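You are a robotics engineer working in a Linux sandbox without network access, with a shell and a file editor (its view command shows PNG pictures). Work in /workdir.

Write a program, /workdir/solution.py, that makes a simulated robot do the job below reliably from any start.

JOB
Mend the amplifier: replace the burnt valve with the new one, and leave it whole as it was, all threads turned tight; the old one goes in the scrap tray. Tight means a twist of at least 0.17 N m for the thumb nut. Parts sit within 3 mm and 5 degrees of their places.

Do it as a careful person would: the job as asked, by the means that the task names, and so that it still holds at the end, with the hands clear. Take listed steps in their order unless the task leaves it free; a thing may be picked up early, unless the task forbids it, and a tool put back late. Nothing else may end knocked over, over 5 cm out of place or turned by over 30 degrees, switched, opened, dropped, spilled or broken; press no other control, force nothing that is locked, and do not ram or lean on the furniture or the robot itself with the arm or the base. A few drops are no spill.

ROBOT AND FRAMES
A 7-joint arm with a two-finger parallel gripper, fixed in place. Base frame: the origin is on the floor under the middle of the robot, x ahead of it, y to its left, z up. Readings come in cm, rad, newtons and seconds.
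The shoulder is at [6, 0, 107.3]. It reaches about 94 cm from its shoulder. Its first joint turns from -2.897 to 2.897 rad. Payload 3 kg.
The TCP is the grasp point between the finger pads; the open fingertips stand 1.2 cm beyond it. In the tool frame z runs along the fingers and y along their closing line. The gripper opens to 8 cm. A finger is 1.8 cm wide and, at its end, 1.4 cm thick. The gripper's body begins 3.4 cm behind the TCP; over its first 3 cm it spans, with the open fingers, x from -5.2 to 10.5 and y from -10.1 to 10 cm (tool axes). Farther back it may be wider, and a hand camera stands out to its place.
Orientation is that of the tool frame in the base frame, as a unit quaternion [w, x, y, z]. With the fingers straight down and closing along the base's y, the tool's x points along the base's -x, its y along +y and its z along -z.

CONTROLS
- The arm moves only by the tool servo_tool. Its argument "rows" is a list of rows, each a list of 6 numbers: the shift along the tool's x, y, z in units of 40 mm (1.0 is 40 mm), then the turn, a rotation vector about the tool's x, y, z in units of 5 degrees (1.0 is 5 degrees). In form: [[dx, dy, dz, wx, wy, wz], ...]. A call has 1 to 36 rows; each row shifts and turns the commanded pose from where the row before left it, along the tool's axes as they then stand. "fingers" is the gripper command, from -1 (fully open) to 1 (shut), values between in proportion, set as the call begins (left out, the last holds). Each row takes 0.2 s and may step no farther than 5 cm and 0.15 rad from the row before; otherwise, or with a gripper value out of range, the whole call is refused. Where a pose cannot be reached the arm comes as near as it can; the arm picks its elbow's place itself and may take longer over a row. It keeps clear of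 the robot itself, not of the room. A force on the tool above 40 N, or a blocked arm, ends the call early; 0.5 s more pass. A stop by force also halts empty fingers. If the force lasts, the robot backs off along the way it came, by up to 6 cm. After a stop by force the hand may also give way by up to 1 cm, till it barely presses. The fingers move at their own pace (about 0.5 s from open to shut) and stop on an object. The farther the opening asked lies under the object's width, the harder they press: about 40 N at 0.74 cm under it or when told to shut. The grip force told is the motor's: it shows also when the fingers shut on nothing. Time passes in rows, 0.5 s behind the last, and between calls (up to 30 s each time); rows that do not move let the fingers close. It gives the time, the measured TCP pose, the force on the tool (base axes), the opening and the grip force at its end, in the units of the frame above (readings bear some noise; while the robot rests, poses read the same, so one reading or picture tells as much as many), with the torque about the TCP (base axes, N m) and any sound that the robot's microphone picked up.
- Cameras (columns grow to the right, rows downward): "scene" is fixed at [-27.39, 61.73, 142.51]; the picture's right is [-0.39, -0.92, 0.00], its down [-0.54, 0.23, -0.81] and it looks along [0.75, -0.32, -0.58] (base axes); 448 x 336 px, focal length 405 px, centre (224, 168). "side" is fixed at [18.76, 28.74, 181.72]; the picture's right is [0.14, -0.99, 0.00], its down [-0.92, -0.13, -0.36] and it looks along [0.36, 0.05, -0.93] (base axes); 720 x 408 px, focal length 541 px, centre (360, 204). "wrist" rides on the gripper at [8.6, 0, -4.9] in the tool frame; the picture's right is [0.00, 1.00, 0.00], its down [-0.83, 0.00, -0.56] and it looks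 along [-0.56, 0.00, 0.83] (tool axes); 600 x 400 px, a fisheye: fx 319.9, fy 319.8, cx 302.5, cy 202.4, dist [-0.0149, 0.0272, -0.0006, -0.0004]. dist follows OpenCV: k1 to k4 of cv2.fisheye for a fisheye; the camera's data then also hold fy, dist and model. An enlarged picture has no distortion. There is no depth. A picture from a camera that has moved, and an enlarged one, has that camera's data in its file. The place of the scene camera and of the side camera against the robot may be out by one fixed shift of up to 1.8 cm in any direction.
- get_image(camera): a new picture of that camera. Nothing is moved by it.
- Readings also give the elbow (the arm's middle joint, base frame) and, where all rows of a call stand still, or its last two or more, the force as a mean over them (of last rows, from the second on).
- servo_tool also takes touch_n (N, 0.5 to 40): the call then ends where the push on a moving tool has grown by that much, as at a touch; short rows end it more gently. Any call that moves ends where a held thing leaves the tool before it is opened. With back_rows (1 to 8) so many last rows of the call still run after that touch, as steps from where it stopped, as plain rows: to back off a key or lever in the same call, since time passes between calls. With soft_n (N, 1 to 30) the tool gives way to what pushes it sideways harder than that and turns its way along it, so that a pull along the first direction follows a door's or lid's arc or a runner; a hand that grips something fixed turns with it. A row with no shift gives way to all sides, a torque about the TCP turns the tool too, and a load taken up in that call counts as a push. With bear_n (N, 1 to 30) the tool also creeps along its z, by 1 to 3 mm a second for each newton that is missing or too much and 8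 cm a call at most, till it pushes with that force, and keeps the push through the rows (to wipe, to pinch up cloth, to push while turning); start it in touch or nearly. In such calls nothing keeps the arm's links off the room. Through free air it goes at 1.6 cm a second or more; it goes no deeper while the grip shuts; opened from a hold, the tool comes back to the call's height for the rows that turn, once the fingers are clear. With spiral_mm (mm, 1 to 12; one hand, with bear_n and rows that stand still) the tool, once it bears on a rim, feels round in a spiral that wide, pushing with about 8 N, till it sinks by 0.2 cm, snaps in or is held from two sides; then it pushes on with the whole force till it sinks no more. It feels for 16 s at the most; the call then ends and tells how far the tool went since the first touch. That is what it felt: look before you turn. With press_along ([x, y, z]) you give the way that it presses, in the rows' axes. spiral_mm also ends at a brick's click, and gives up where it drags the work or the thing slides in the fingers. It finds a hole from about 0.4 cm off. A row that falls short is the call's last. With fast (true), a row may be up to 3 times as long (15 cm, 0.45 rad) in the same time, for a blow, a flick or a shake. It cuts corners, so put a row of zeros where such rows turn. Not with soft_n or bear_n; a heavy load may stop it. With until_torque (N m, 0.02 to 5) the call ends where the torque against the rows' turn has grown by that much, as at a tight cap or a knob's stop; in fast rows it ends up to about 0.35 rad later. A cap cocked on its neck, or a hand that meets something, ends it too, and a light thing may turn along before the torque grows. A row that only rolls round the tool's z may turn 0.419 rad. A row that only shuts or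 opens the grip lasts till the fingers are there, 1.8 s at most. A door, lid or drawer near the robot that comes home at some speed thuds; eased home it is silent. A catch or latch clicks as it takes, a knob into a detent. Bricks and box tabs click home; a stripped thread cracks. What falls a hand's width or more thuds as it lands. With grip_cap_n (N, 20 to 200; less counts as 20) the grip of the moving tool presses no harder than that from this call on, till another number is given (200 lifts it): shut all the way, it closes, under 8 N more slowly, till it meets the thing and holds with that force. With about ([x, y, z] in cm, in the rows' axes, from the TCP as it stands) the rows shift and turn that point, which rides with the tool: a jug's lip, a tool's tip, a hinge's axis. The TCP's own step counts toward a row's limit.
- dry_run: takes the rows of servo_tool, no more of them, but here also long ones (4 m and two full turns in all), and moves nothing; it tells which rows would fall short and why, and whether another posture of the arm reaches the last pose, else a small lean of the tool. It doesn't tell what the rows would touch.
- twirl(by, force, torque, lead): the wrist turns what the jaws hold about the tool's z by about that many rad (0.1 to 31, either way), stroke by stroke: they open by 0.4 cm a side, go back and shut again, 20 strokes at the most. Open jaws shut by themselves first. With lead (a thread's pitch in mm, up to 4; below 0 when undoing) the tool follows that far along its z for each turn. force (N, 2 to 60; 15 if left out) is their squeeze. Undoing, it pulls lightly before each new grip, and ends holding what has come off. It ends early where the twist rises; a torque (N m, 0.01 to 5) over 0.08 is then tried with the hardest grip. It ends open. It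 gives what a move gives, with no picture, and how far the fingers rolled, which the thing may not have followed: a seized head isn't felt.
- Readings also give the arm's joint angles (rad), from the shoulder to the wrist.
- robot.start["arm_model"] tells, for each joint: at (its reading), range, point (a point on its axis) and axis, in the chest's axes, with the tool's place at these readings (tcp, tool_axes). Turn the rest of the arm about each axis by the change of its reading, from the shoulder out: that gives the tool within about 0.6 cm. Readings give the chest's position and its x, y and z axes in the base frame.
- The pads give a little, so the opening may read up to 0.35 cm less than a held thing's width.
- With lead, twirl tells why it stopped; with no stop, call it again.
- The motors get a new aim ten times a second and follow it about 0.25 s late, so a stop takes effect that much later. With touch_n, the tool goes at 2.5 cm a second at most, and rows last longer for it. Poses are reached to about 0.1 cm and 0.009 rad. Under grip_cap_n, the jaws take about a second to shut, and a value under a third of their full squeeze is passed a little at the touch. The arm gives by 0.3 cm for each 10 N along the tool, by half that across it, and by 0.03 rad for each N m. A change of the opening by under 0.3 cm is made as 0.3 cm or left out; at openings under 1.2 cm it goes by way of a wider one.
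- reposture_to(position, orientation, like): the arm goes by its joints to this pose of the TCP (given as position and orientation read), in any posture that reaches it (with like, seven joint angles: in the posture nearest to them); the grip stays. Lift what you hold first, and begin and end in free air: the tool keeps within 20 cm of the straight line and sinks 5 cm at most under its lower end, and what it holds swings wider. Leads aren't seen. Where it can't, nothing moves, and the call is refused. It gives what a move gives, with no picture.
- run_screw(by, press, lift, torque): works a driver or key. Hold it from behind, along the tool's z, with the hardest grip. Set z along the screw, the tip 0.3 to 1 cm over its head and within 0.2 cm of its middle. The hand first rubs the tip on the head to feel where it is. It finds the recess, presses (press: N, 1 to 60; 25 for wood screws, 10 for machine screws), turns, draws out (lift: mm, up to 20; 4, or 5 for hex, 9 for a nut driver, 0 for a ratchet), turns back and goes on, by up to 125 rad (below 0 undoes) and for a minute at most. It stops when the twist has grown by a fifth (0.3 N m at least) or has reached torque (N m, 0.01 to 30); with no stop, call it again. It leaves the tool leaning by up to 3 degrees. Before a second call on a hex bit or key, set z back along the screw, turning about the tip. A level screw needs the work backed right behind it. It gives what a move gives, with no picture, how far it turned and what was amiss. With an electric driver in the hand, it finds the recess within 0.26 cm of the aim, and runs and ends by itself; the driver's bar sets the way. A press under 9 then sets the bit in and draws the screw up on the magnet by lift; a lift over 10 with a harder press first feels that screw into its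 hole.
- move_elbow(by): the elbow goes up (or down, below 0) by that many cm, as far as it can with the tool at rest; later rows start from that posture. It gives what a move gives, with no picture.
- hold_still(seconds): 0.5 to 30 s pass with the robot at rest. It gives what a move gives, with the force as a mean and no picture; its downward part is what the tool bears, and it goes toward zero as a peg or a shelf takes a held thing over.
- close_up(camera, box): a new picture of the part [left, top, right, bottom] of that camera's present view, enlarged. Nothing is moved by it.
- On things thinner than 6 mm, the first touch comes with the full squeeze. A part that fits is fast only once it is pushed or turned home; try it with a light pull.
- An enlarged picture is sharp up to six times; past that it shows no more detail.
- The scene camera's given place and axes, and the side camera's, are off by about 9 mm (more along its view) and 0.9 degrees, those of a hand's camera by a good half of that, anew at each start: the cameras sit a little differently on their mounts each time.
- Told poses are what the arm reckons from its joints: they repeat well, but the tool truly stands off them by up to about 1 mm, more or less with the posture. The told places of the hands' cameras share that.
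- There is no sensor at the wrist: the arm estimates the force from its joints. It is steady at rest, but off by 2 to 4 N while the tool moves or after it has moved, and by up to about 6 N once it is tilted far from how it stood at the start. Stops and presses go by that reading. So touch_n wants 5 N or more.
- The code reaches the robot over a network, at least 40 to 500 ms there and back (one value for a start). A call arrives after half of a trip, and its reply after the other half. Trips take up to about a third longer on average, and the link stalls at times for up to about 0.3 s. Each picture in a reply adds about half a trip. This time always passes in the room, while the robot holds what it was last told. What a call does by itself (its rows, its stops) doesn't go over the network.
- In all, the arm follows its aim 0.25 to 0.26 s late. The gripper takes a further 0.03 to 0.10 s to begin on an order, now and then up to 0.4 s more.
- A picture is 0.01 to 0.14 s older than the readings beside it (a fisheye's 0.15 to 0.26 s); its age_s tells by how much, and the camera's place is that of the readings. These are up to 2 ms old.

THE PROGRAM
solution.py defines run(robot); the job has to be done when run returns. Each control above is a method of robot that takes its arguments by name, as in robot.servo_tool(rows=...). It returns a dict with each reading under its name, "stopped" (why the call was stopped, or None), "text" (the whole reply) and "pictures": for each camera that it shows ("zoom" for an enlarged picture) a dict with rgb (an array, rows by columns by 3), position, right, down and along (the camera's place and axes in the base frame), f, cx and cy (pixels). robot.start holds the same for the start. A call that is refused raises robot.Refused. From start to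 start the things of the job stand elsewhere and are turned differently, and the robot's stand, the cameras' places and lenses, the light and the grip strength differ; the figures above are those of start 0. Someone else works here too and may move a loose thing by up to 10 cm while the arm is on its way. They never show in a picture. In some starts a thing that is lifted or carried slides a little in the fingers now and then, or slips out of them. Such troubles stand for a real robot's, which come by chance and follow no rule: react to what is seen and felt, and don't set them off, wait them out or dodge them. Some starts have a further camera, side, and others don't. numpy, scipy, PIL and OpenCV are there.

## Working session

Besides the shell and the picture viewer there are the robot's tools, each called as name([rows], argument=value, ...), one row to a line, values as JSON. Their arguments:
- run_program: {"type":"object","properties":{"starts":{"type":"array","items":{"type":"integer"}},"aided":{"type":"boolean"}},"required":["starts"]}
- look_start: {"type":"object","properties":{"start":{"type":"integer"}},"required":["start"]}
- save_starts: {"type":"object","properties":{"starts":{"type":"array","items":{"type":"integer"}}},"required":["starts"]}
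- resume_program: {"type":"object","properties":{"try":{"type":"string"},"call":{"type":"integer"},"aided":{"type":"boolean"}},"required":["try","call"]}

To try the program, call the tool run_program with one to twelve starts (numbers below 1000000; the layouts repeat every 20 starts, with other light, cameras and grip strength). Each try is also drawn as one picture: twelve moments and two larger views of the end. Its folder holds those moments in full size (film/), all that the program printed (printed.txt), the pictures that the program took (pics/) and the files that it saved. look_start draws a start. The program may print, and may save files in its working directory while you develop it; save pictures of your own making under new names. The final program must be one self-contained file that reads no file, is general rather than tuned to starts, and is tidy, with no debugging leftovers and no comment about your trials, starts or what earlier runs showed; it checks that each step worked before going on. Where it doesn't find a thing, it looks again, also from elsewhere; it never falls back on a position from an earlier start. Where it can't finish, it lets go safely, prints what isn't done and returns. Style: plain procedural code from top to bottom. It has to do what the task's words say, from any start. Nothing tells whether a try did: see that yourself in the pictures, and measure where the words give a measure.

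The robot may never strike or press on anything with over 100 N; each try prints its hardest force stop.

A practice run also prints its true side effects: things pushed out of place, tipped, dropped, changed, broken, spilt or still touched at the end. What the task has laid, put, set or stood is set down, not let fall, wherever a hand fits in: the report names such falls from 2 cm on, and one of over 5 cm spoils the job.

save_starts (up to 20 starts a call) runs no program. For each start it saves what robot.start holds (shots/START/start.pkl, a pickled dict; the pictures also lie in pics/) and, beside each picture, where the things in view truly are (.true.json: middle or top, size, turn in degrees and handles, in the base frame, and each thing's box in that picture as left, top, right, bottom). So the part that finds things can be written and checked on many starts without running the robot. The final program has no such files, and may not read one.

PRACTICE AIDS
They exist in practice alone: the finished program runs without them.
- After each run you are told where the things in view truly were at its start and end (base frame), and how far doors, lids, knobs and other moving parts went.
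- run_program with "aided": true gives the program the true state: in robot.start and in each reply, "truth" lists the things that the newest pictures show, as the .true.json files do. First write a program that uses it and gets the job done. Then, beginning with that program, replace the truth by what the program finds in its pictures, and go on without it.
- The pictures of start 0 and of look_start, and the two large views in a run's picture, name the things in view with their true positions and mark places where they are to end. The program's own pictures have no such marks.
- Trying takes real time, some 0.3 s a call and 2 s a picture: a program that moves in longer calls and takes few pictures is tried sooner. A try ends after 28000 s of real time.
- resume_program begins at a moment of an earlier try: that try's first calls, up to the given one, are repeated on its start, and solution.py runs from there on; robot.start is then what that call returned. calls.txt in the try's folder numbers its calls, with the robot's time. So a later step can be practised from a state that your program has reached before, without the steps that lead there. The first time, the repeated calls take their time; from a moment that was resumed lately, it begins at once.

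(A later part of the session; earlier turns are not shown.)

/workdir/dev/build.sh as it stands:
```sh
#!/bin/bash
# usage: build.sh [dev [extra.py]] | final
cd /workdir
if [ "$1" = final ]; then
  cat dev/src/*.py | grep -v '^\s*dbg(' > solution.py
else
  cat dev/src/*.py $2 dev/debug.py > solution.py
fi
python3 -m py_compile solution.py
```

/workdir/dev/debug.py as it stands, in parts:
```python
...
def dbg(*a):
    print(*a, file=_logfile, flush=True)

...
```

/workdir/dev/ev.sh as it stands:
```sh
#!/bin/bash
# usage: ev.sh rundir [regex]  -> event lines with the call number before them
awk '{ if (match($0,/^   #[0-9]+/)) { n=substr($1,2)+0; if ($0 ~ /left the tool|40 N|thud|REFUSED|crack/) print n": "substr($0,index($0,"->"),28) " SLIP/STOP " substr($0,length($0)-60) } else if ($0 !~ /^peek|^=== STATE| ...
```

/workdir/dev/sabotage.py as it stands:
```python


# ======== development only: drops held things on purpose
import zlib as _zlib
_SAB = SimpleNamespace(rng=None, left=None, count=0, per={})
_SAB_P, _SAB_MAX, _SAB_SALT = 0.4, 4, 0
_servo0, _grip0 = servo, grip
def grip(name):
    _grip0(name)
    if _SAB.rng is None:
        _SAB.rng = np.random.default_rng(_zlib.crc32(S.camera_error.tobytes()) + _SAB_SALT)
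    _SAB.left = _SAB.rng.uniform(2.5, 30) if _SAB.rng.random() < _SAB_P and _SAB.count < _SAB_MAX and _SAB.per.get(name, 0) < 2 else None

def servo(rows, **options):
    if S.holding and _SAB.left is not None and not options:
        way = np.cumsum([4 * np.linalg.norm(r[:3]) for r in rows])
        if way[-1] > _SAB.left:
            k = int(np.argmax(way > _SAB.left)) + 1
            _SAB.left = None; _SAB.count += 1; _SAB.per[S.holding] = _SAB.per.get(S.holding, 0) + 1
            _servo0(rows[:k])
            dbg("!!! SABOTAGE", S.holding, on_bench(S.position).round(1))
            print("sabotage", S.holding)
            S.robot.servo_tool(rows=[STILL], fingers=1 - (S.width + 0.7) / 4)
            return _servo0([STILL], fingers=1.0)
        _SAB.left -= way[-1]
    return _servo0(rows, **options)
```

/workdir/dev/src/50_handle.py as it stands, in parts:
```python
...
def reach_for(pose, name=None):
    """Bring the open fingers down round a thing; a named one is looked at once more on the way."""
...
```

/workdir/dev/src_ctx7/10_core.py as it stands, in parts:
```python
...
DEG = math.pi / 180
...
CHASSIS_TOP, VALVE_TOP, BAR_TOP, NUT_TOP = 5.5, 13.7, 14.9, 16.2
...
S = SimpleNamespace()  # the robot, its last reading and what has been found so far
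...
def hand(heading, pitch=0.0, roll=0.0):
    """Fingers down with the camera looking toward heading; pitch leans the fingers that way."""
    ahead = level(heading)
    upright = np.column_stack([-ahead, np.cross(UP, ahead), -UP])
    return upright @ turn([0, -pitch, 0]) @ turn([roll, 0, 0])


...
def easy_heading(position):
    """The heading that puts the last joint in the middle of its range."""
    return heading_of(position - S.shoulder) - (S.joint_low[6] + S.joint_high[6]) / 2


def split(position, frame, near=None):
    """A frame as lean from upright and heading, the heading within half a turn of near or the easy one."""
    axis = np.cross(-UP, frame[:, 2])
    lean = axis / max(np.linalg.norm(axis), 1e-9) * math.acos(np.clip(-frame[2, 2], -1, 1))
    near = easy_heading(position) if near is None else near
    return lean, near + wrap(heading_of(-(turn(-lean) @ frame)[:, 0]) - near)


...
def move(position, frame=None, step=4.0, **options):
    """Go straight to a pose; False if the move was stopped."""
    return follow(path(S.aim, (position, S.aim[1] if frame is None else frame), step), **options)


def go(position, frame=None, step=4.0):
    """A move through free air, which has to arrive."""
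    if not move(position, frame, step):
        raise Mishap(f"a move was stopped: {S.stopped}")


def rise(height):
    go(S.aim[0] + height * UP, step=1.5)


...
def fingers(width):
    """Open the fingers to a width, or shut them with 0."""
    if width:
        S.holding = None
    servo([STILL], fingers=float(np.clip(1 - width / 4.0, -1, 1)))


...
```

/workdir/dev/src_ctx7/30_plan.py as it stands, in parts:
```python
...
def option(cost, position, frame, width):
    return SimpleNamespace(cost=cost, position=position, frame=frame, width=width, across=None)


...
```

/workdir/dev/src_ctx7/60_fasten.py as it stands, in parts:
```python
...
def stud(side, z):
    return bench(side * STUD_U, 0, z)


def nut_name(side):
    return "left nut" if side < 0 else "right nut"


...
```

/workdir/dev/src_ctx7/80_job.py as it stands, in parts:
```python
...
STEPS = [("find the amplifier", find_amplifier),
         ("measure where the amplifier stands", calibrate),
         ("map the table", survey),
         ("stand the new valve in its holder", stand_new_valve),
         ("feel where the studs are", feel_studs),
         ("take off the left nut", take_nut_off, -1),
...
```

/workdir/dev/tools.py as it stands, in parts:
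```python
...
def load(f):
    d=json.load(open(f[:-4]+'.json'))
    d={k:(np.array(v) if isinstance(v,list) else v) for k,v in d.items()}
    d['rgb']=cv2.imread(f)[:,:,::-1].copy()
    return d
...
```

run_program(starts=[64,67,68,69,70,73,76,78,60,61,62,63], aided=true)

```text
start 64: the program ran to its end; ended at 1364 s after 460 calls; force stops 0; side effects: none; picture: runs/039_start64/film.png
truly, at the start (base frame, cm): retainer bar middle [49.7, 29.2, 88.4], turned -45.0 degrees; valve middle [47.2, 31.7, 83.2], turned -45.0 degrees; valve middle [33.6, 47.6, 75.5], turned 55.0 degrees; thumb nut middle [43.2, 35.7, 89.5], turned -45.0 degrees; thumb nut middle [56.2, 22.7, 89.5], turned -45.0 degrees; burnt valve middle [52.3, 26.6, 83.2], turned -45.0 degrees; scrap tray top [67.4, 10.1, 74.4], turned -45.0 degrees
truly, at the end (base frame, cm): retainer bar middle [49.7, 29.1, 88.4], turned -45.0 degrees; valve middle [47.1, 31.7, 83.2], turned -45.0 degrees; valve middle [52.1, 26.6, 83.2], turned 89.0 degrees; thumb nut middle [43.1, 35.7, 89.5], turned 37.0 degrees; thumb nut middle [56.1, 22.6, 89.5], turned 104.0 degrees; burnt valve middle [66.4, 9.5, 75.9], turned -64.0 degrees; scrap tray top [67.4, 10.1, 74.4], turned -45.0 degrees; valve amplifier middle [52.0, 31.5, 82.1], turned -45.0 degrees; amplifier leaflet middle [72.7, 43.4, 87.3], turned -52.0 degrees; scrap tray middle [67.4, 10.1, 75.5], turned -45.0 degrees; valve holder middle [29.2, 44.1, 75.1], turned -45.0 degrees
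Setback: the left nut is no longer where it was
The amplifier is mended.

start 67: the program ran to its end; ended at 1368 s after 434 calls; force stops 0; side effects: none; picture: runs/039_start67/film.png
truly, at the start (base frame, cm): retainer bar middle [39.8, -60.3, 88.4], turned -135.0 degrees; valve middle [42.4, -57.8, 83.2], turned -135.0 degrees; valve middle [53.4, -39.2, 75.5], turned 72.0 degrees; thumb nut middle [46.3, -53.8, 89.5], turned -135.0 degrees; thumb nut middle [33.3, -66.8, 89.5], turned -135.0 degrees; burnt valve middle [37.3, -62.9, 83.2], turned -135.0 degrees; scrap tray top [20.7, -78.0, 74.4], turned -135.0 degrees
truly, at the end (base frame, cm): retainer bar middle [39.7, -60.2, 88.4], turned -135.0 degrees; valve middle [42.3, -57.7, 83.2], turned -135.0 degrees; valve middle [37.2, -62.8, 83.2], turned -46.0 degrees; thumb nut middle [46.3, -53.8, 89.5], turned 15.0 degrees; thumb nut middle [33.3, -66.7, 89.5], turned -42.0 degrees; burnt valve middle [21.0, -77.6, 75.9], turned 58.0 degrees; scrap tray top [20.7, -78.0, 74.4], turned -135.0 degrees; valve amplifier middle [42.1, -62.6, 82.1], turned -135.0 degrees; scrap tray middle [20.7, -78.0, 75.5], turned -135.0 degrees; amplifier leaflet middle [54.8, -85.9, 87.3], turned -148.0 degrees
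The amplifier is mended.

start 68: the program ran to its end; ended at 1545 s after 531 calls; force stops 0; side effects: none; picture: runs/039_start68/film.png
truly, at the start (base frame, cm): retainer bar middle [67.4, 18.6, 88.4], turned -45.0 degrees; valve middle [64.8, 21.1, 83.2], turned -45.0 degrees; valve middle [57.8, 36.9, 75.5], turned -169.0 degrees; thumb nut middle [60.9, 25.1, 89.5], turned -45.0 degrees; thumb nut middle [73.9, 12.1, 89.5], turned -45.0 degrees; burnt valve middle [69.9, 16.1, 83.2], turned -45.0 degrees; scrap tray top [85.1, -0.5, 74.4], turned -45.0 degrees; knurled bushing middle [24.3, 48.1, 74.4], turned -45.0 degrees; knurled bushing middle [20.6, 44.4, 74.4], turned -45.0 degrees; knurled bushing middle [20.6, 51.8, 74.4], turned -45.0 degrees; valve holder middle [46.9, 33.4, 75.1], turned -45.0 degrees; knurled bushing middle [17.0, 48.1, 74.4], turned -45.0 degrees; bone nut middle [13.6, 54.7, 75.1], turned 45.0 degrees
truly, at the end (base frame, cm): retainer bar middle [67.4, 18.5, 88.4], turned -45.0 degrees; valve middle [64.8, 21.1, 83.2], turned -45.0 degrees; valve middle [69.9, 16.0, 83.2], turned -91.0 degrees; thumb nut middle [60.8, 25.1, 89.5], turned -15.0 degrees; thumb nut middle [73.9, 12.1, 89.5], turned -7.0 degrees; burnt valve middle [85.1, -0.4, 75.9], turned 133.0 degrees; scrap tray top [85.1, -0.5, 74.4], turned -45.0 degrees; valve amplifier middle [69.7, 20.9, 82.1], turned -45.0 degrees; scrap tray middle [85.1, -0.5, 75.5], turned -45.0 degrees; valve holder middle [46.9, 33.5, 75.1], turned -45.0 degrees; amplifier leaflet middle [82.7, 46.6, 87.3], turned -25.0 degrees
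Setback: the left nut slipped out of the fingers
Setback: the left nut slipped out of the fingers
The amplifier is mended.

start 69: the program ran to its end; ended at 1376 s after 429 calls; force stops 0; side effects: none; picture: runs/039_start69/film.png
truly, at the start (base frame, cm): retainer bar middle [63.9, 43.3, 88.4], turned -45.0 degrees; valve middle [61.3, 45.9, 83.2], turned -45.0 degrees; valve middle [43.5, 46.1, 75.5], turned -20.0 degrees; thumb nut middle [57.3, 49.9, 89.5], turned -45.0 degrees; thumb nut middle [70.4, 36.8, 89.5], turned -45.0 degrees; burnt valve middle [66.4, 40.8, 83.2], turned -45.0 degrees; scrap tray top [81.5, 24.3, 74.4], turned -45.0 degrees; knurled bushing middle [17.1, 69.2, 74.4], turned -45.0 degrees
truly, at the end (base frame, cm): retainer bar middle [63.9, 43.3, 88.4], turned -45.0 degrees; valve middle [61.3, 45.9, 83.2], turned -45.0 degrees; valve middle [66.3, 40.8, 83.2], turned -46.0 degrees; thumb nut middle [57.3, 49.8, 89.5], turned 95.0 degrees; thumb nut middle [70.3, 36.8, 89.5], turned 15.0 degrees; burnt valve middle [81.1, 24.9, 75.9], turned 117.0 degrees; scrap tray top [81.5, 24.3, 74.4], turned -45.0 degrees; valve amplifier middle [66.1, 45.6, 82.1], turned -45.0 degrees; valve holder middle [47.7, 42.8, 75.1], turned -7.0 degrees; scrap tray middle [81.5, 24.3, 75.5], turned -45.0 degrees; amplifier leaflet middle [93.6, 63.4, 87.3], turned -43.0 degrees
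The amplifier is mended.

start 70: the program ran to its end; ended at 1270 s after 413 calls; force stops 0; side effects: none; picture: runs/039_start70/film.png
truly, at the start (base frame, cm): retainer bar middle [56.8, 29.2, 88.4], turned -45.0 degrees; valve middle [54.2, 31.7, 83.2], turned -45.0 degrees; valve middle [36.2, 29.5, 75.5], turned -60.0 degrees; thumb nut middle [50.3, 35.7, 89.5], turned -45.0 degrees; thumb nut middle [63.3, 22.7, 89.5], turned -45.0 degrees; burnt valve middle [59.3, 26.7, 83.2], turned -45.0 degrees; scrap tray top [74.5, 10.1, 74.4], turned -45.0 degrees; scrap tray middle [74.5, 10.1, 75.5], turned -45.0 degrees; valve amplifier middle [59.1, 31.5, 82.1], turned -45.0 degrees
truly, at the end (base frame, cm): retainer bar middle [56.7, 29.2, 88.4], turned -45.0 degrees; valve middle [54.2, 31.7, 83.2], turned -45.0 degrees; valve middle [59.2, 26.6, 83.2], turned 45.0 degrees; thumb nut middle [50.2, 35.7, 89.5], turned 123.0 degrees; thumb nut middle [63.2, 22.7, 89.5], turned 23.0 degrees; burnt valve middle [74.9, 10.7, 75.9], turned 151.0 degrees; scrap tray top [74.5, 10.1, 74.4], turned -45.0 degrees; scrap tray middle [74.5, 10.1, 75.5], turned -45.0 degrees; valve amplifier middle [59.0, 31.5, 82.1], turned -45.0 degrees; amplifier leaflet middle [78.1, 53.8, 87.3], turned -42.0 degrees
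The amplifier is mended.

start 73: the program ran to its end; ended at 1466 s after 465 calls; force stops 0; side effects: none; picture: runs/039_start73/film.png
truly, at the start (base frame, cm): retainer bar middle [53.3, 39.8, 88.4], turned -45.0 degrees; valve middle [50.7, 42.3, 83.2], turned -45.0 degrees; valve middle [45.5, 58.2, 75.5], turned -33.0 degrees; thumb nut middle [46.7, 46.3, 89.5], turned -45.0 degrees; thumb nut middle [59.8, 33.3, 89.5], turned -45.0 degrees; burnt valve middle [55.8, 37.3, 83.2], turned -45.0 degrees; scrap tray top [70.9, 20.7, 74.4], turned -45.0 degrees; valve holder middle [32.8, 54.7, 75.1], turned -45.0 degrees; knurled bushing middle [6.5, 65.6, 74.4], turned -45.0 degrees
truly, at the end (base frame, cm): retainer bar middle [53.2, 39.8, 88.4], turned -45.0 degrees; valve middle [50.6, 42.3, 83.2], turned -45.0 degrees; valve middle [55.7, 37.2, 83.2], turned 134.0 degrees; thumb nut middle [46.7, 46.3, 89.5], turned -75.0 degrees; thumb nut middle [59.7, 33.3, 89.5], turned 86.0 degrees; burnt valve middle [70.2, 20.3, 75.9], turned -46.0 degrees; scrap tray top [70.9, 20.7, 74.4], turned -45.0 degrees; scrap tray middle [70.9, 20.7, 75.5], turned -45.0 degrees; valve amplifier middle [55.5, 42.1, 82.1], turned -45.0 degrees; amplifier leaflet middle [65.3, 63.8, 87.3], turned -43.0 degrees
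The amplifier is mended.

start 76: the program ran to its end; ended at 1410 s after 441 calls; force stops 0; side effects: none; picture: runs/039_start76/film.png
truly, at the start (base frame, cm): retainer bar middle [56.8, 43.3, 88.4], turned -45.0 degrees; valve middle [54.2, 45.9, 83.2], turned -45.0 degrees; valve middle [47.0, 60.3, 75.5], turned -12.0 degrees; thumb nut middle [50.3, 49.8, 89.5], turned -45.0 degrees; thumb nut middle [63.3, 36.8, 89.5], turned -45.0 degrees; burnt valve middle [59.3, 40.8, 83.2], turned -45.0 degrees; scrap tray top [74.5, 24.2, 74.4], turned -45.0 degrees
truly, at the end (base frame, cm): retainer bar middle [56.8, 43.4, 88.4], turned -45.0 degrees; valve middle [54.2, 45.9, 83.2], turned -45.0 degrees; valve middle [59.3, 40.8, 83.2], turned 179.0 degrees; thumb nut middle [50.2, 49.8, 89.5], turned 83.0 degrees; thumb nut middle [63.3, 36.8, 89.5], turned 81.0 degrees; burnt valve middle [73.7, 24.3, 75.9], turned 117.0 degrees; scrap tray top [74.5, 24.2, 74.4], turned -45.0 degrees; valve amplifier middle [59.1, 45.6, 82.1], turned -45.0 degrees; amplifier leaflet middle [71.8, 71.7, 87.3], turned -46.0 degrees; valve holder middle [36.3, 58.2, 75.1], turned -45.0 degrees; scrap tray middle [74.5, 24.2, 75.5], turned -45.0 degrees
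The amplifier is mended.

start 78: the program ran to its end; ended at 1459 s after 431 calls; force stops 0; side effects: none; picture: runs/039_start78/film.png
truly, at the start (base frame, cm): retainer bar middle [60.8, -14.5, 88.4], turned -90.0 degrees; valve middle [60.8, -10.9, 83.2], turned -90.0 degrees; valve middle [58.6, 4.0, 75.5], turned 89.0 degrees; thumb nut middle [60.8, -5.3, 89.5], turned -90.0 degrees; thumb nut middle [60.8, -23.7, 89.5], turned -90.0 degrees; burnt valve middle [60.8, -18.1, 83.2], turned -90.0 degrees; scrap tray top [59.8, -40.5, 74.4], turned -90.0 degrees
truly, at the end (base frame, cm): retainer bar middle [60.6, -14.5, 88.4], turned -91.0 degrees; valve middle [60.6, -10.8, 83.2], turned -90.0 degrees; valve middle [60.6, -18.0, 83.2], turned 44.0 degrees; thumb nut middle [60.7, -5.2, 89.5], turned -11.0 degrees; thumb nut middle [60.6, -23.6, 89.5], turned 76.0 degrees; burnt valve middle [59.5, -40.5, 75.9], turned 103.0 degrees; scrap tray top [59.8, -40.5, 74.4], turned -90.0 degrees; scrap tray middle [59.8, -40.5, 75.5], turned -90.0 degrees; valve amplifier middle [63.9, -14.5, 82.1], turned -90.0 degrees; amplifier leaflet middle [88.7, -19.0, 87.3], turned -98.0 degrees
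The amplifier is mended.

start 60: the program ran to its end; ended at 1323 s after 414 calls; force stops 0; side effects: none; picture: runs/039_start60/film.png
truly, at the start (base frame, cm): retainer bar middle [53.2, 39.8, 88.4], turned -45.0 degrees; valve middle [50.7, 42.4, 83.2], turned -45.0 degrees; valve middle [25.7, 62.0, 75.5], turned 104.0 degrees; thumb nut middle [46.7, 46.3, 89.5], turned -45.0 degrees; thumb nut middle [59.8, 33.3, 89.5], turned -45.0 degrees; burnt valve middle [55.8, 37.3, 83.2], turned -45.0 degrees; scrap tray top [70.9, 20.7, 74.4], turned -45.0 degrees; valve holder middle [32.7, 54.7, 75.1], turned -45.0 degrees
truly, at the end (base frame, cm): retainer bar middle [53.1, 39.8, 88.4], turned -45.0 degrees; valve middle [50.6, 42.3, 83.2], turned -45.0 degrees; valve middle [55.7, 37.2, 83.2], turned 91.0 degrees; thumb nut middle [46.7, 46.3, 89.5], turned 75.0 degrees; thumb nut middle [59.6, 33.3, 89.5], turned 118.0 degrees; burnt valve middle [70.3, 20.0, 75.9], turned -45.0 degrees; scrap tray top [70.9, 20.7, 74.4], turned -45.0 degrees; valve amplifier middle [55.5, 42.1, 82.1], turned -45.0 degrees; scrap tray middle [70.9, 20.7, 75.5], turned -45.0 degrees; amplifier leaflet middle [78.9, 60.9, 87.3], turned -36.0 degrees; valve holder middle [32.7, 54.7, 75.1], turned -45.0 degrees
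The amplifier is mended.

start 61: the program ran to its end; ended at 1279 s after 432 calls; force stops 0; side effects: none; picture: runs/039_start61/film.png
truly, at the start (base frame, cm): retainer bar middle [32.8, -46.2, 88.4], turned -135.0 degrees; valve middle [35.3, -43.6, 83.2], turned -135.0 degrees; valve middle [36.6, -25.4, 75.5], turned -147.0 degrees; thumb nut middle [39.3, -39.7, 89.5], turned -135.0 degrees; thumb nut middle [26.3, -52.7, 89.5], turned -135.0 degrees; burnt valve middle [30.2, -48.7, 83.2], turned -135.0 degrees; scrap tray top [13.7, -63.8, 74.4], turned -135.0 degrees; valve holder middle [47.6, -25.6, 75.1], turned -135.0 degrees; valve amplifier middle [35.1, -48.5, 82.1], turned -135.0 degrees; amplifier leaflet middle [59.7, -59.1, 87.3], turned -135.0 degrees
truly, at the end (base frame, cm): retainer bar middle [32.7, -46.2, 88.4], turned -135.0 degrees; valve middle [35.3, -43.6, 83.2], turned -135.0 degrees; valve middle [30.2, -48.6, 83.2], turned -1.0 degrees; thumb nut middle [39.2, -39.6, 89.5], turned -74.0 degrees; thumb nut middle [26.2, -52.6, 89.5], turned -82.0 degrees; burnt valve middle [14.7, -64.6, 75.9], turned 60.0 degrees; scrap tray top [13.7, -63.8, 74.4], turned -135.0 degrees; valve amplifier middle [35.1, -48.4, 82.1], turned -135.0 degrees; scrap tray middle [13.7, -63.8, 75.5], turned -135.0 degrees; amplifier leaflet middle [59.7, -59.1, 87.3], turned -135.0 degrees; valve holder middle [47.6, -25.7, 75.1], turned -135.0 degrees
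The amplifier is mended.

start 62: the program ran to its end; ended at 1418 s after 520 calls; force stops 0; side effects: none; picture: runs/039_start62/film.png
truly, at the start (base frame, cm): retainer bar middle [63.9, 22.1, 88.4], turned -45.0 degrees; valve middle [61.3, 24.7, 83.2], turned -45.0 degrees; valve middle [53.3, 15.8, 75.5], turned -43.0 degrees; thumb nut middle [57.4, 28.6, 89.5], turned -45.0 degrees; thumb nut middle [70.4, 15.6, 89.5], turned -45.0 degrees; burnt valve middle [66.4, 19.6, 83.2], turned -45.0 degrees; scrap tray top [81.5, 3.0, 74.4], turned -45.0 degrees; valve holder middle [43.4, 37.0, 75.1], turned -45.0 degrees; valve amplifier middle [66.2, 24.5, 82.1], turned -45.0 degrees
truly, at the end (base frame, cm): retainer bar middle [63.8, 22.1, 88.4], turned -45.0 degrees; valve middle [61.3, 24.6, 83.2], turned -45.0 degrees; valve middle [66.3, 19.6, 83.2], turned -89.0 degrees; thumb nut middle [57.3, 28.6, 89.5], turned 10.0 degrees; thumb nut middle [70.3, 15.6, 89.5], turned 69.0 degrees; burnt valve middle [81.3, 3.3, 75.9], turned 147.0 degrees; scrap tray top [81.5, 3.0, 74.4], turned -45.0 degrees; valve amplifier middle [66.1, 24.4, 82.1], turned -45.0 degrees; scrap tray middle [81.5, 3.0, 75.5], turned -45.0 degrees; amplifier leaflet middle [79.4, 48.6, 87.3], turned -63.0 degrees; valve holder middle [43.4, 37.0, 75.1], turned -45.0 degrees
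Setback: the left nut slipped out of the fingers
Setback: the left nut slipped out of the fingers
Setback: the left nut slipped out of the fingers
The amplifier is mended.

start 63: the program ran to its end; ended at 1396 s after 471 calls; force stops 0; side effects: none; picture: runs/039_start63/film.png
truly, at the start (base frame, cm): retainer bar middle [56.8, 29.2, 88.4], turned -45.0 degrees; valve middle [54.2, 31.7, 83.2], turned -45.0 degrees; valve middle [38.5, 52.5, 75.5], turned -93.0 degrees; thumb nut middle [50.3, 35.7, 89.5], turned -45.0 degrees; thumb nut middle [63.3, 22.7, 89.5], turned -45.0 degrees; burnt valve middle [59.3, 26.6, 83.2], turned -45.0 degrees; scrap tray top [74.5, 10.1, 74.4], turned -45.0 degrees
truly, at the end (base frame, cm): retainer bar middle [56.7, 29.1, 88.4], turned -45.0 degrees; valve middle [54.2, 31.7, 83.2], turned -45.0 degrees; valve middle [59.3, 26.6, 83.2], turned -91.0 degrees; thumb nut middle [50.2, 35.7, 89.5], turned 97.0 degrees; thumb nut middle [63.2, 22.7, 89.5], turned 119.0 degrees; burnt valve middle [74.5, 10.6, 75.9], turned 146.0 degrees; scrap tray top [74.5, 10.1, 74.4], turned -45.0 degrees; valve amplifier middle [59.1, 31.5, 82.1], turned -45.0 degrees; valve holder middle [36.3, 44.0, 75.1], turned -45.0 degrees; amplifier leaflet middle [83.8, 41.2, 87.3], turned -52.0 degrees; scrap tray middle [74.5, 10.1, 75.5], turned -45.0 degrees
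Setback: the bar slipped out of the fingers
The amplifier is mended.
```

View /workdir/runs/039_start68/film.png

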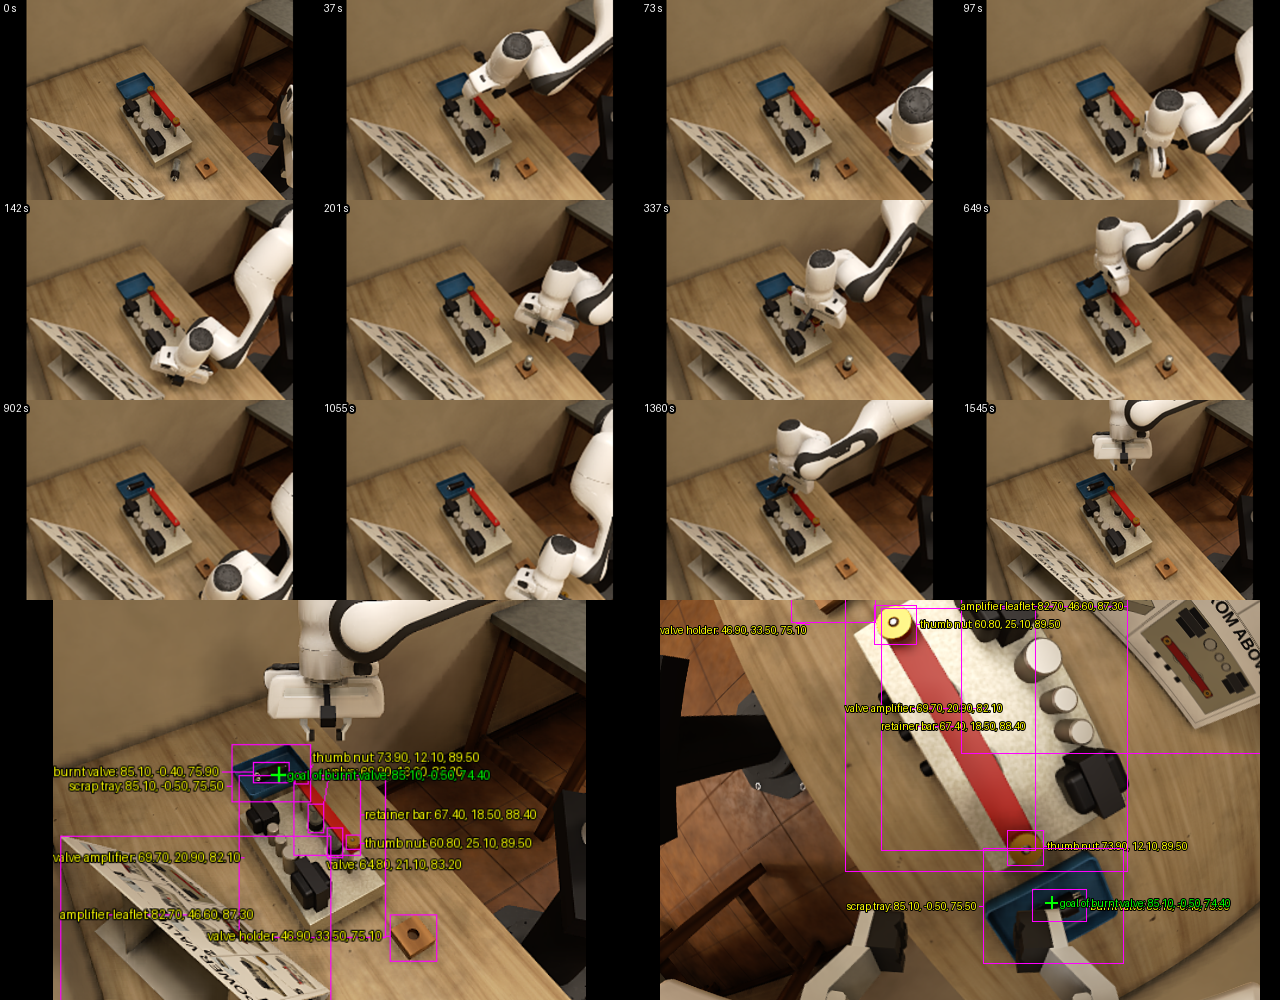

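```bash
cd /workdir; for d in runs/039_start*; do echo -n "${d#runs/039_}: "; W=60 dev/ev.sh $d '^[0-9]+: (park|nudge)' | sed 's/^[0-9]*: //; s/park //; s/ [-0-9.]*\] [-0-9]* [-0-9]*$/]/' | tr '\n' ';'; echo; done; for d in runs/039_start*; do W=130 dev/ev.sh $d 'twist' | tail -2; done
```

```text
start60: left nut [-38. 5.];right nut [ 38. -12.];bar [38. 4.9];
start61: new valve [-38. -5.7];left nut [-38. 5.];right nut [ 38. -12.];bar [38. 4.9];
start62: new valve [-38. -5.6];left nut [-38. 5.];right nut [ 38. -12.];bar [-40. -8.];left nut [-38. -1.];
start63: new valve [-39.7 4.];left nut [-38. 5.];right nut [ 38. -12.];bar [-40. -8.];bar [-37. -11.2];left nut [-37.1 5.];left nut [-38.5 5.];
start64: nudge new valve [2. 0. 0.] [2. 0. 0.] [ 0. 0. -1.] False;new valve [-38.3 3.];left nut [-38. 5.];right nut [ 38. -12.];bar [38. 5.];left nut [-38. 7.];
start67: nudge new valve [-0.6 1.9 0. ] [-0.6 1.9 0. ] [ 0. 0. -1;new valve [-40. 7.];left nut [-40. 4.];right nut [ 38. -12.];bar [-30. 3.];
start68: nudge new valve [-0.7 0.7 0. ] [-0.7 0.7 0. ] [ 0.24 0.2;new valve [-41.7 5.];left nut [-38. 5.];right nut [-40. -9.];bar [ 34. -14.];left nut [-38.1 2.];left nut [-37.5 1.2];left nut [-39.8 6.7];
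start69: nudge new valve [-0.2 1. 0. ] [-0.2 1. 0. ] [ 0. 0. -1.];new valve [-30.6 -9.];left nut [-30. 0.];right nut [-26. -10.];bar [-40. -1.];
start70: new valve [-30.7 -3.8];left nut [-30. 1.];right nut [-36. -9.];bar [-40. 8.9];
start73: nudge new valve [-5. 0. 0.] [-3.6 -0.1 0. ] [ 0.33 0.09 ;nudge new valve [-2.8 1.1 0. ] [-3.7 0.6 0. ] [ 0. 0. -1;nudge new valve [-0.7 0.7 0. ] [-1.4 0.7 0. ] [ 0. 0. -1;new valve [-39.9 -1.8];left nut [-38. 5.];right nut [ 38. -12.];bar [38. 4.9];
start76: nudge new valve [-3.7 1.5 0. ] [-4.1 0.3 0. ] [ 0.33 0.0;nudge new valve [-1.4 1.4 0. ] [-2.1 1.1 0. ] [ 0. 0. -1;new valve [-39.3 0.8 2.];left nut [-38. 5.];right nut [ 38. -12.];bar [-40. -8.];
start78: nudge new valve [-0.9 -4.9 0. ] [-0.9 -4.9 0. ] [ 0. 0. ;new valve [-41.3 -4.2];left nut [-38. 5.];right nut [ 38. -12.];bar [38. 5.1];
355: twist -1 0.2 [24 10 17 39 17 1 16 11 -9 21 33 7]
393: twist 1 0.26 [ -4 -15 -3 8 33 27 7 0 10 29 20 23]
373: twist -1 -0.12 [ 7 35 28 31 27 14 -4 22 35 28 6 -8]
411: twist 1 -0.13 [27 24 15 5 7 30 30 31 19 11 13 34]
468: twist -1 0.13 [ 36 33 41 14 23 14 4 25 11 16 2 -12]
499: twist 1 0.16 [ -3 4 -5 17 27 22 26 19 1 -12 15 45]
425: twist -1 -0.04 [30 14 7 33 54]
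454: twist 1 -0.03 [30 23 32 26 23 14 3 11 29 43]
413: twist -1 0.03 [19 14 13 23 35 43]
439: twist 1 0.07 [32 29 31 2 21 36 44]
378: twist -1 0.1 [28 27 34 29 20 3 9 15 46]
416: twist 1 0.11 [17 19 15 22 33 15 15 13 6 21 31 27]
492: twist -1 -0.08 [30 6 -8 -8 9 26 9 1 18 5 22 53]
514: twist 1 -0.13 [37 37 44]
374: twist -1 0.01 [24 18 14 3 18 34 52]
412: twist 1 0.01 [34 32 6 12 -1 16 39 25 27 19 5 18]
370: twist -1 0.07 [22 5 9 36 26 50]
393: twist 1 0.08 [19 7 14 46]
405: twist -1 0.08 [ 4 2 12 31 40 49]
444: twist 1 0.07 [ 6 8 -3 9 25 33 19 17 9 19 41 26]
385: twist -1 0.0 [ 0 10 34 44]
424: twist 1 0.02 [40 21 13 16 16 37 31 14 11 15 15 30]
389: twist -1 -0.03 [15 4 18 29 27 35 30 11 14 -3 24 46]
411: twist 1 0.01 [26 33 53]
```

```bash
cd /workdir && ls runs | head -30 | tr '\n' ' '; ls runs/001_start0/pics runs/002_start0/pics 2>/dev/null | head -60 | tr '\n' ' '; ls tmp/*.png | head -40 | tr '\n' ' '
```

```text
002_start1 003_start0 004_start0 005_start0 006_start0 007_start0 008_start0 009_start0 010_start0 011_start0 012_start0 013_start0 014_start0 015_start0 016_start0 017_start0 017_start1 018_start10 018_start2 018_start3 018_start4 018_start5 018_start6 018_start7 018_start8 018_start9 019_start11 019_start12 019_start13 019_start14 tmp/all_scene_0.png tmp/all_side_0.png tmp/all_side_8.png tmp/all_wrist_0.png tmp/m.png 
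```

```bash
cd /workdir && for d in runs/002_start1 runs/003_start0 runs/004_start0 runs/005_start0; do echo $d; ls $d $d/pics | tr '\n' ' ' | cut -c1-700; echo; done
```

```text
runs/002_start1
runs/002_start1: pics  runs/002_start1/pics: 000_scene.json 000_scene.png 000_side.json 000_side.png 000_wrist.json 000_wrist.png 

runs/003_start0
runs/003_start0: calls.txt film film.png pics printed.txt solution.py  runs/003_start0/pics: 000_scene.json 000_scene.png 000_side.json 000_side.png 000_wrist.json 000_wrist.png 002_wrist.json 002_wrist.png 003_zoom.json 003_zoom.png 005_zoom.json 005_zoom.png 006_zoom.json 006_zoom.png 008_wrist.json 008_wrist.png 010_zoom.json 010_zoom.png 014_wrist.json 014_wrist.png 015_zoom.json 015_zoom.png 017_zoom.json 017_zoom.png 023_zoom.json 023_zoom.png 

runs/004_start0
runs/004_start0: calls.txt film film.png pics printed.txt solution.py  runs/004_start0/pics: 000_scene.json 000_scene.png 000_side.json 000_side.png 000_wrist.json 000_wrist.png 002_wrist.json 002_wrist.png 005_zoom.json 005_zoom.png 008_wrist.json 008_wrist.png 010_zoom.json 010_zoom.png 012_zoom.json 012_zoom.png 015_zoom.json 015_zoom.png 018_zoom.json 018_zoom.png 021_zoom.json 021_zoom.png 

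runs/005_start0
runs/005_start0: calls.txt film film.png pics printed.txt solution.py  runs/005_start0/pics: 024_zoom.json 024_zoom.png 027_zoom.json 027_zoom.png 029_zoom.json 029_zoom.png 
```

```bash
cd /workdir && python3 - <<'E'
from PIL import Image
import glob
fs=sorted(glob.glob('runs/003_start0/pics/*zoom.png'))+sorted(glob.glob('runs/004_start0/pics/*zoom.png'))
W,H=330,220
im=Image.new('RGB',(W*4,H*((len(fs)+3)//4)))
for i,f in enumerate(fs):
    a=Image.open(f).convert('RGB'); a.thumbnail((W,H)); im.paste(a,(i%4*W,i//4*H))
im.save('tmp/m.png'); print(fs)
E
```

```text
['runs/003_start0/pics/003_zoom.png', 'runs/003_start0/pics/005_zoom.png', 'runs/003_start0/pics/006_zoom.png', 'runs/003_start0/pics/010_zoom.png', 'runs/003_start0/pics/015_zoom.png', 'runs/003_start0/pics/017_zoom.png', 'runs/003_start0/pics/023_zoom.png', 'runs/004_start0/pics/005_zoom.png', 'runs/004_start0/pics/010_zoom.png', 'runs/004_start0/pics/012_zoom.png', 'runs/004_start0/pics/015_zoom.png', 'runs/004_start0/pics/018_zoom.png', 'runs/004_start0/pics/021_zoom.png']
```

View /workdir/tmp/m.png

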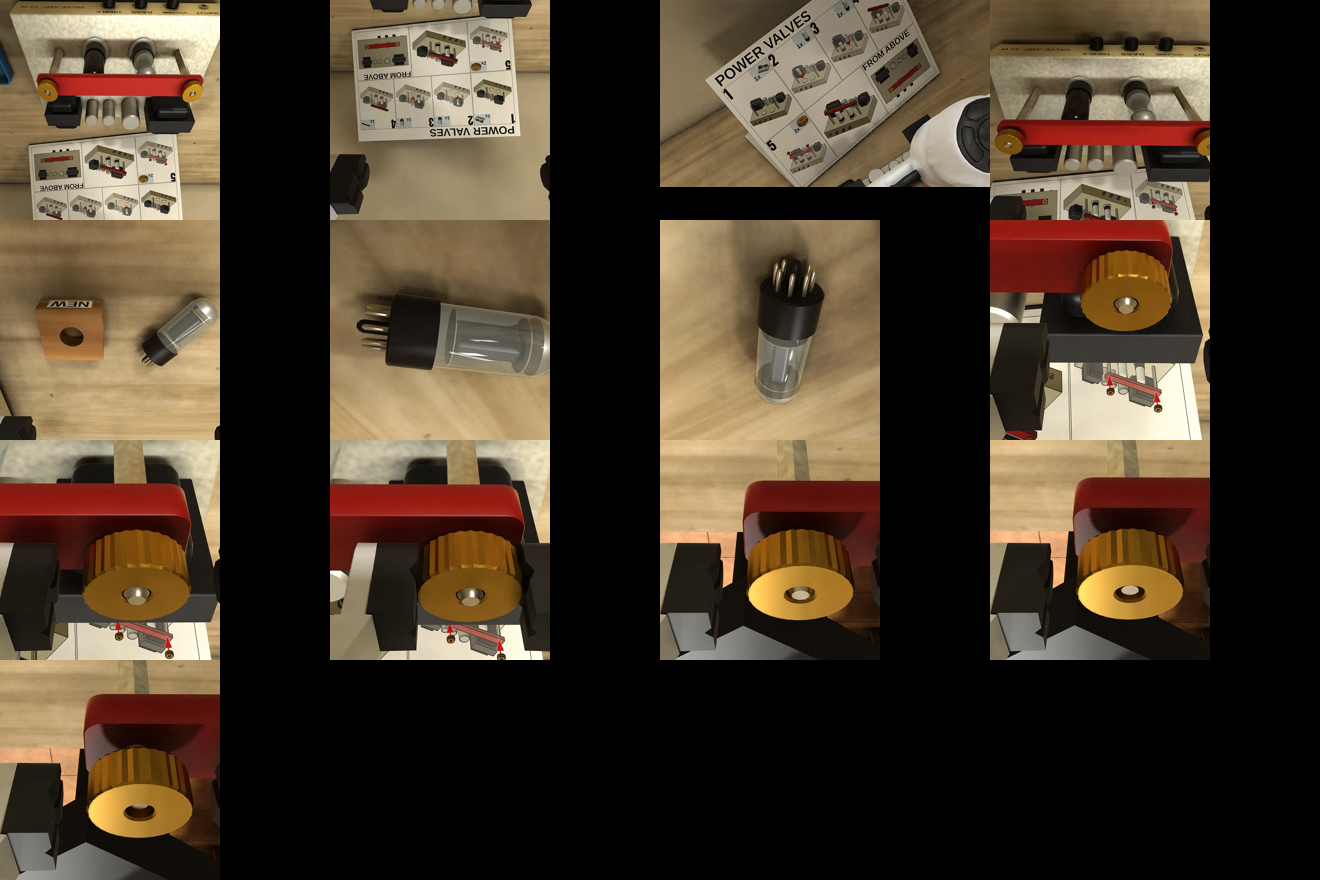

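```bash
cd /workdir && grep -l crack runs/*/log.txt | head; python3 - <<'E'
import re,glob,numpy as np
for d in sorted(glob.glob('runs/039_start*')):
    L=open(d+'/log.txt').read().split('\n')
    seqs=[];cur=[]
    for l in L:
        if 'twists<tighten' in l:
            m=re.search(r'Mz(-?[\d.]+) w([\d.]+) g(\d+)',l)
            if float(m[2])>3: cur.append(float(m[1]))
            g=int(m[3])
        elif cur: seqs.append(cur);cur=[]
    print(d[-2:],g,' | '.join('m%.2f sd%.2f max%+.2f'%(np.mean(s),np.std(s),max(s)-np.mean(s)) for s in seqs))
E
cat dev/resume.sh
```

```text
60 32 m0.20 sd0.10 max+0.19 | m0.26 sd0.09 max+0.15
61 41 m-0.12 sd0.04 max+0.05 | m-0.13 sd0.05 max+0.06
62 34 m0.13 sd0.09 max+0.11 | m0.16 sd0.08 max+0.19
63 44 m-0.04 sd0.08 max+0.11 | m-0.03 sd0.06 max+0.10
64 45 m0.03 sd0.10 max+0.15 | m0.07 sd0.10 max+0.13
67 38 m0.10 sd0.04 max+0.06 | m0.11 sd0.05 max+0.09
68 41 m-0.08 sd0.06 max+0.09 | m-0.13 sd0.06 max+0.12
69 44 m0.01 sd0.05 max+0.10 | m0.01 sd0.05 max+0.08
70 44 m0.07 sd0.05 max+0.09 | m0.08 sd0.05 max+0.09
73 41 m0.08 sd0.08 max+0.13 | m0.07 sd0.04 max+0.06
76 38 m0.01 sd0.03 max+0.07 | m0.02 sd0.06 max+0.11
78 44 m-0.03 sd0.06 max+0.12 | m0.01 sd0.06 max+0.10
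#!/bin/bash
# usage: resume.sh rundir stateindex [extra.py] -> builds solution.py that resumes there; prints the call number
cd /workdir
python3 - "$1" "$2" <<'P'
import sys,pickle,base64,zlib
b=open('%s/state_%02d.pkl'%(sys.argv[1],int(sys.argv[2])),'rb').read()
open('tmp/resume.py','w').write('\nimport base64, zlib\nRESUME = zlib.decompress(base64.b64decode(%r))\n'%base64.b64encode(zlib.compress(b)))
import io
class U(pickle.Unpickler):
    def persistent_load(self,k): return k
print('call',U(io.BytesIO(b)).load()['n'])
P
cat dev/src/*.py $3 tmp/resume.py dev/debug.py > solution.py; python3 -m py_compile solution.py
```

```bash
cd /workdir && cat > dev/undo.py <<'E'


# ======== development only: measures the twist that undoes the finished nuts
def _yaw(top):
    S.robot.get_image(camera="wrist")
    c = [t for t in S.truth if t["name"] == "thumb nut"]
    return round(min(c, key=lambda t: np.linalg.norm(np.array(t["centre"]) - top))["yaw"]) if c else None

def undo_test():
    for side in (-1, 1):
        name, top = nut_name(side), stud(side, NUT_TOP + 0.12)
        headings = easy_heading(top) + np.arange(-30, 30, 4) * DEG
        reach_for(option(0, top, hand(headings[0]), 4.0))
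        fr = []
        for h in headings[1:]:
            move(top, hand(h), loaded=True); fr.append(S.reading["moment"][2])
        go(top, hand(headings[0]))
        y0 = _yaw(top)
        grip(name)
        out = []
        for h, f in zip(headings[1:], fr):
            move(top, hand(h), loaded=True)
            m = S.reading["moment"][2] - np.mean(fr)
            out.append("%d/%s" % (round(100 * m), (_yaw(top) - y0 + 180) % 360 - 180))
        dbg("undo", side, "sd", round(np.std(fr), 2), " ".join(out))
        fingers(4.0); rise(3)
STEPS.append(("undo test", undo_test))
E
sed -i 's/_SAB_P, _SAB_MAX, _SAB_SALT = 0.4, 4, 0/_SAB_P, _SAB_MAX, _SAB_SALT = 0.4, 4, 1/' dev/sabotage.py
cat dev/sabotage.py dev/undo.py > tmp/extra.py; dev/build.sh dev tmp/extra.py; python3 - <<'E'
import json,glob
print(json.load(open(glob.glob('/workdir/shots/*/pics/*wrist.true.json')[0] if glob.glob('/workdir/shots/*/pics/*wrist.true.json') else glob.glob('/workdir/shots/*/*.true.json')[0])).__repr__()[:600])
E
```

```text
{'time_s': 0.0, 'things': [{'name': 'retainer bar', 'centre': [56.8, 29.2, 88.4], 'size': [21.2, 2.4, 1.0], 'yaw': -45.0, 'tilt': 0, 'foot_top_z': [87.9, 88.9], 'box': [186, 264, 277, 331]}, {'name': 'valve', 'centre': [54.2, 31.7, 83.2], 'size': [3.2, 3.2, 9.1], 'yaw': -45.0, 'tilt': 0, 'foot_top_z': [78.6, 87.7], 'box': [233, 250, 258, 289]}, {'name': 'valve', 'centre': [38.5, 52.5, 75.5], 'size': [3.2, 3.2, 9.1], 'yaw': -93.0, 'tilt': 92, 'foot_top_z': [73.5, 77.6], 'box': [360, 137, 391, 190]}, {'name': 'thumb nut', 'centre': [50.3, 35.7, 89.5], 'size': [2.5, 2.5, 1.3], 'yaw': -45.0, 'tilt
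```

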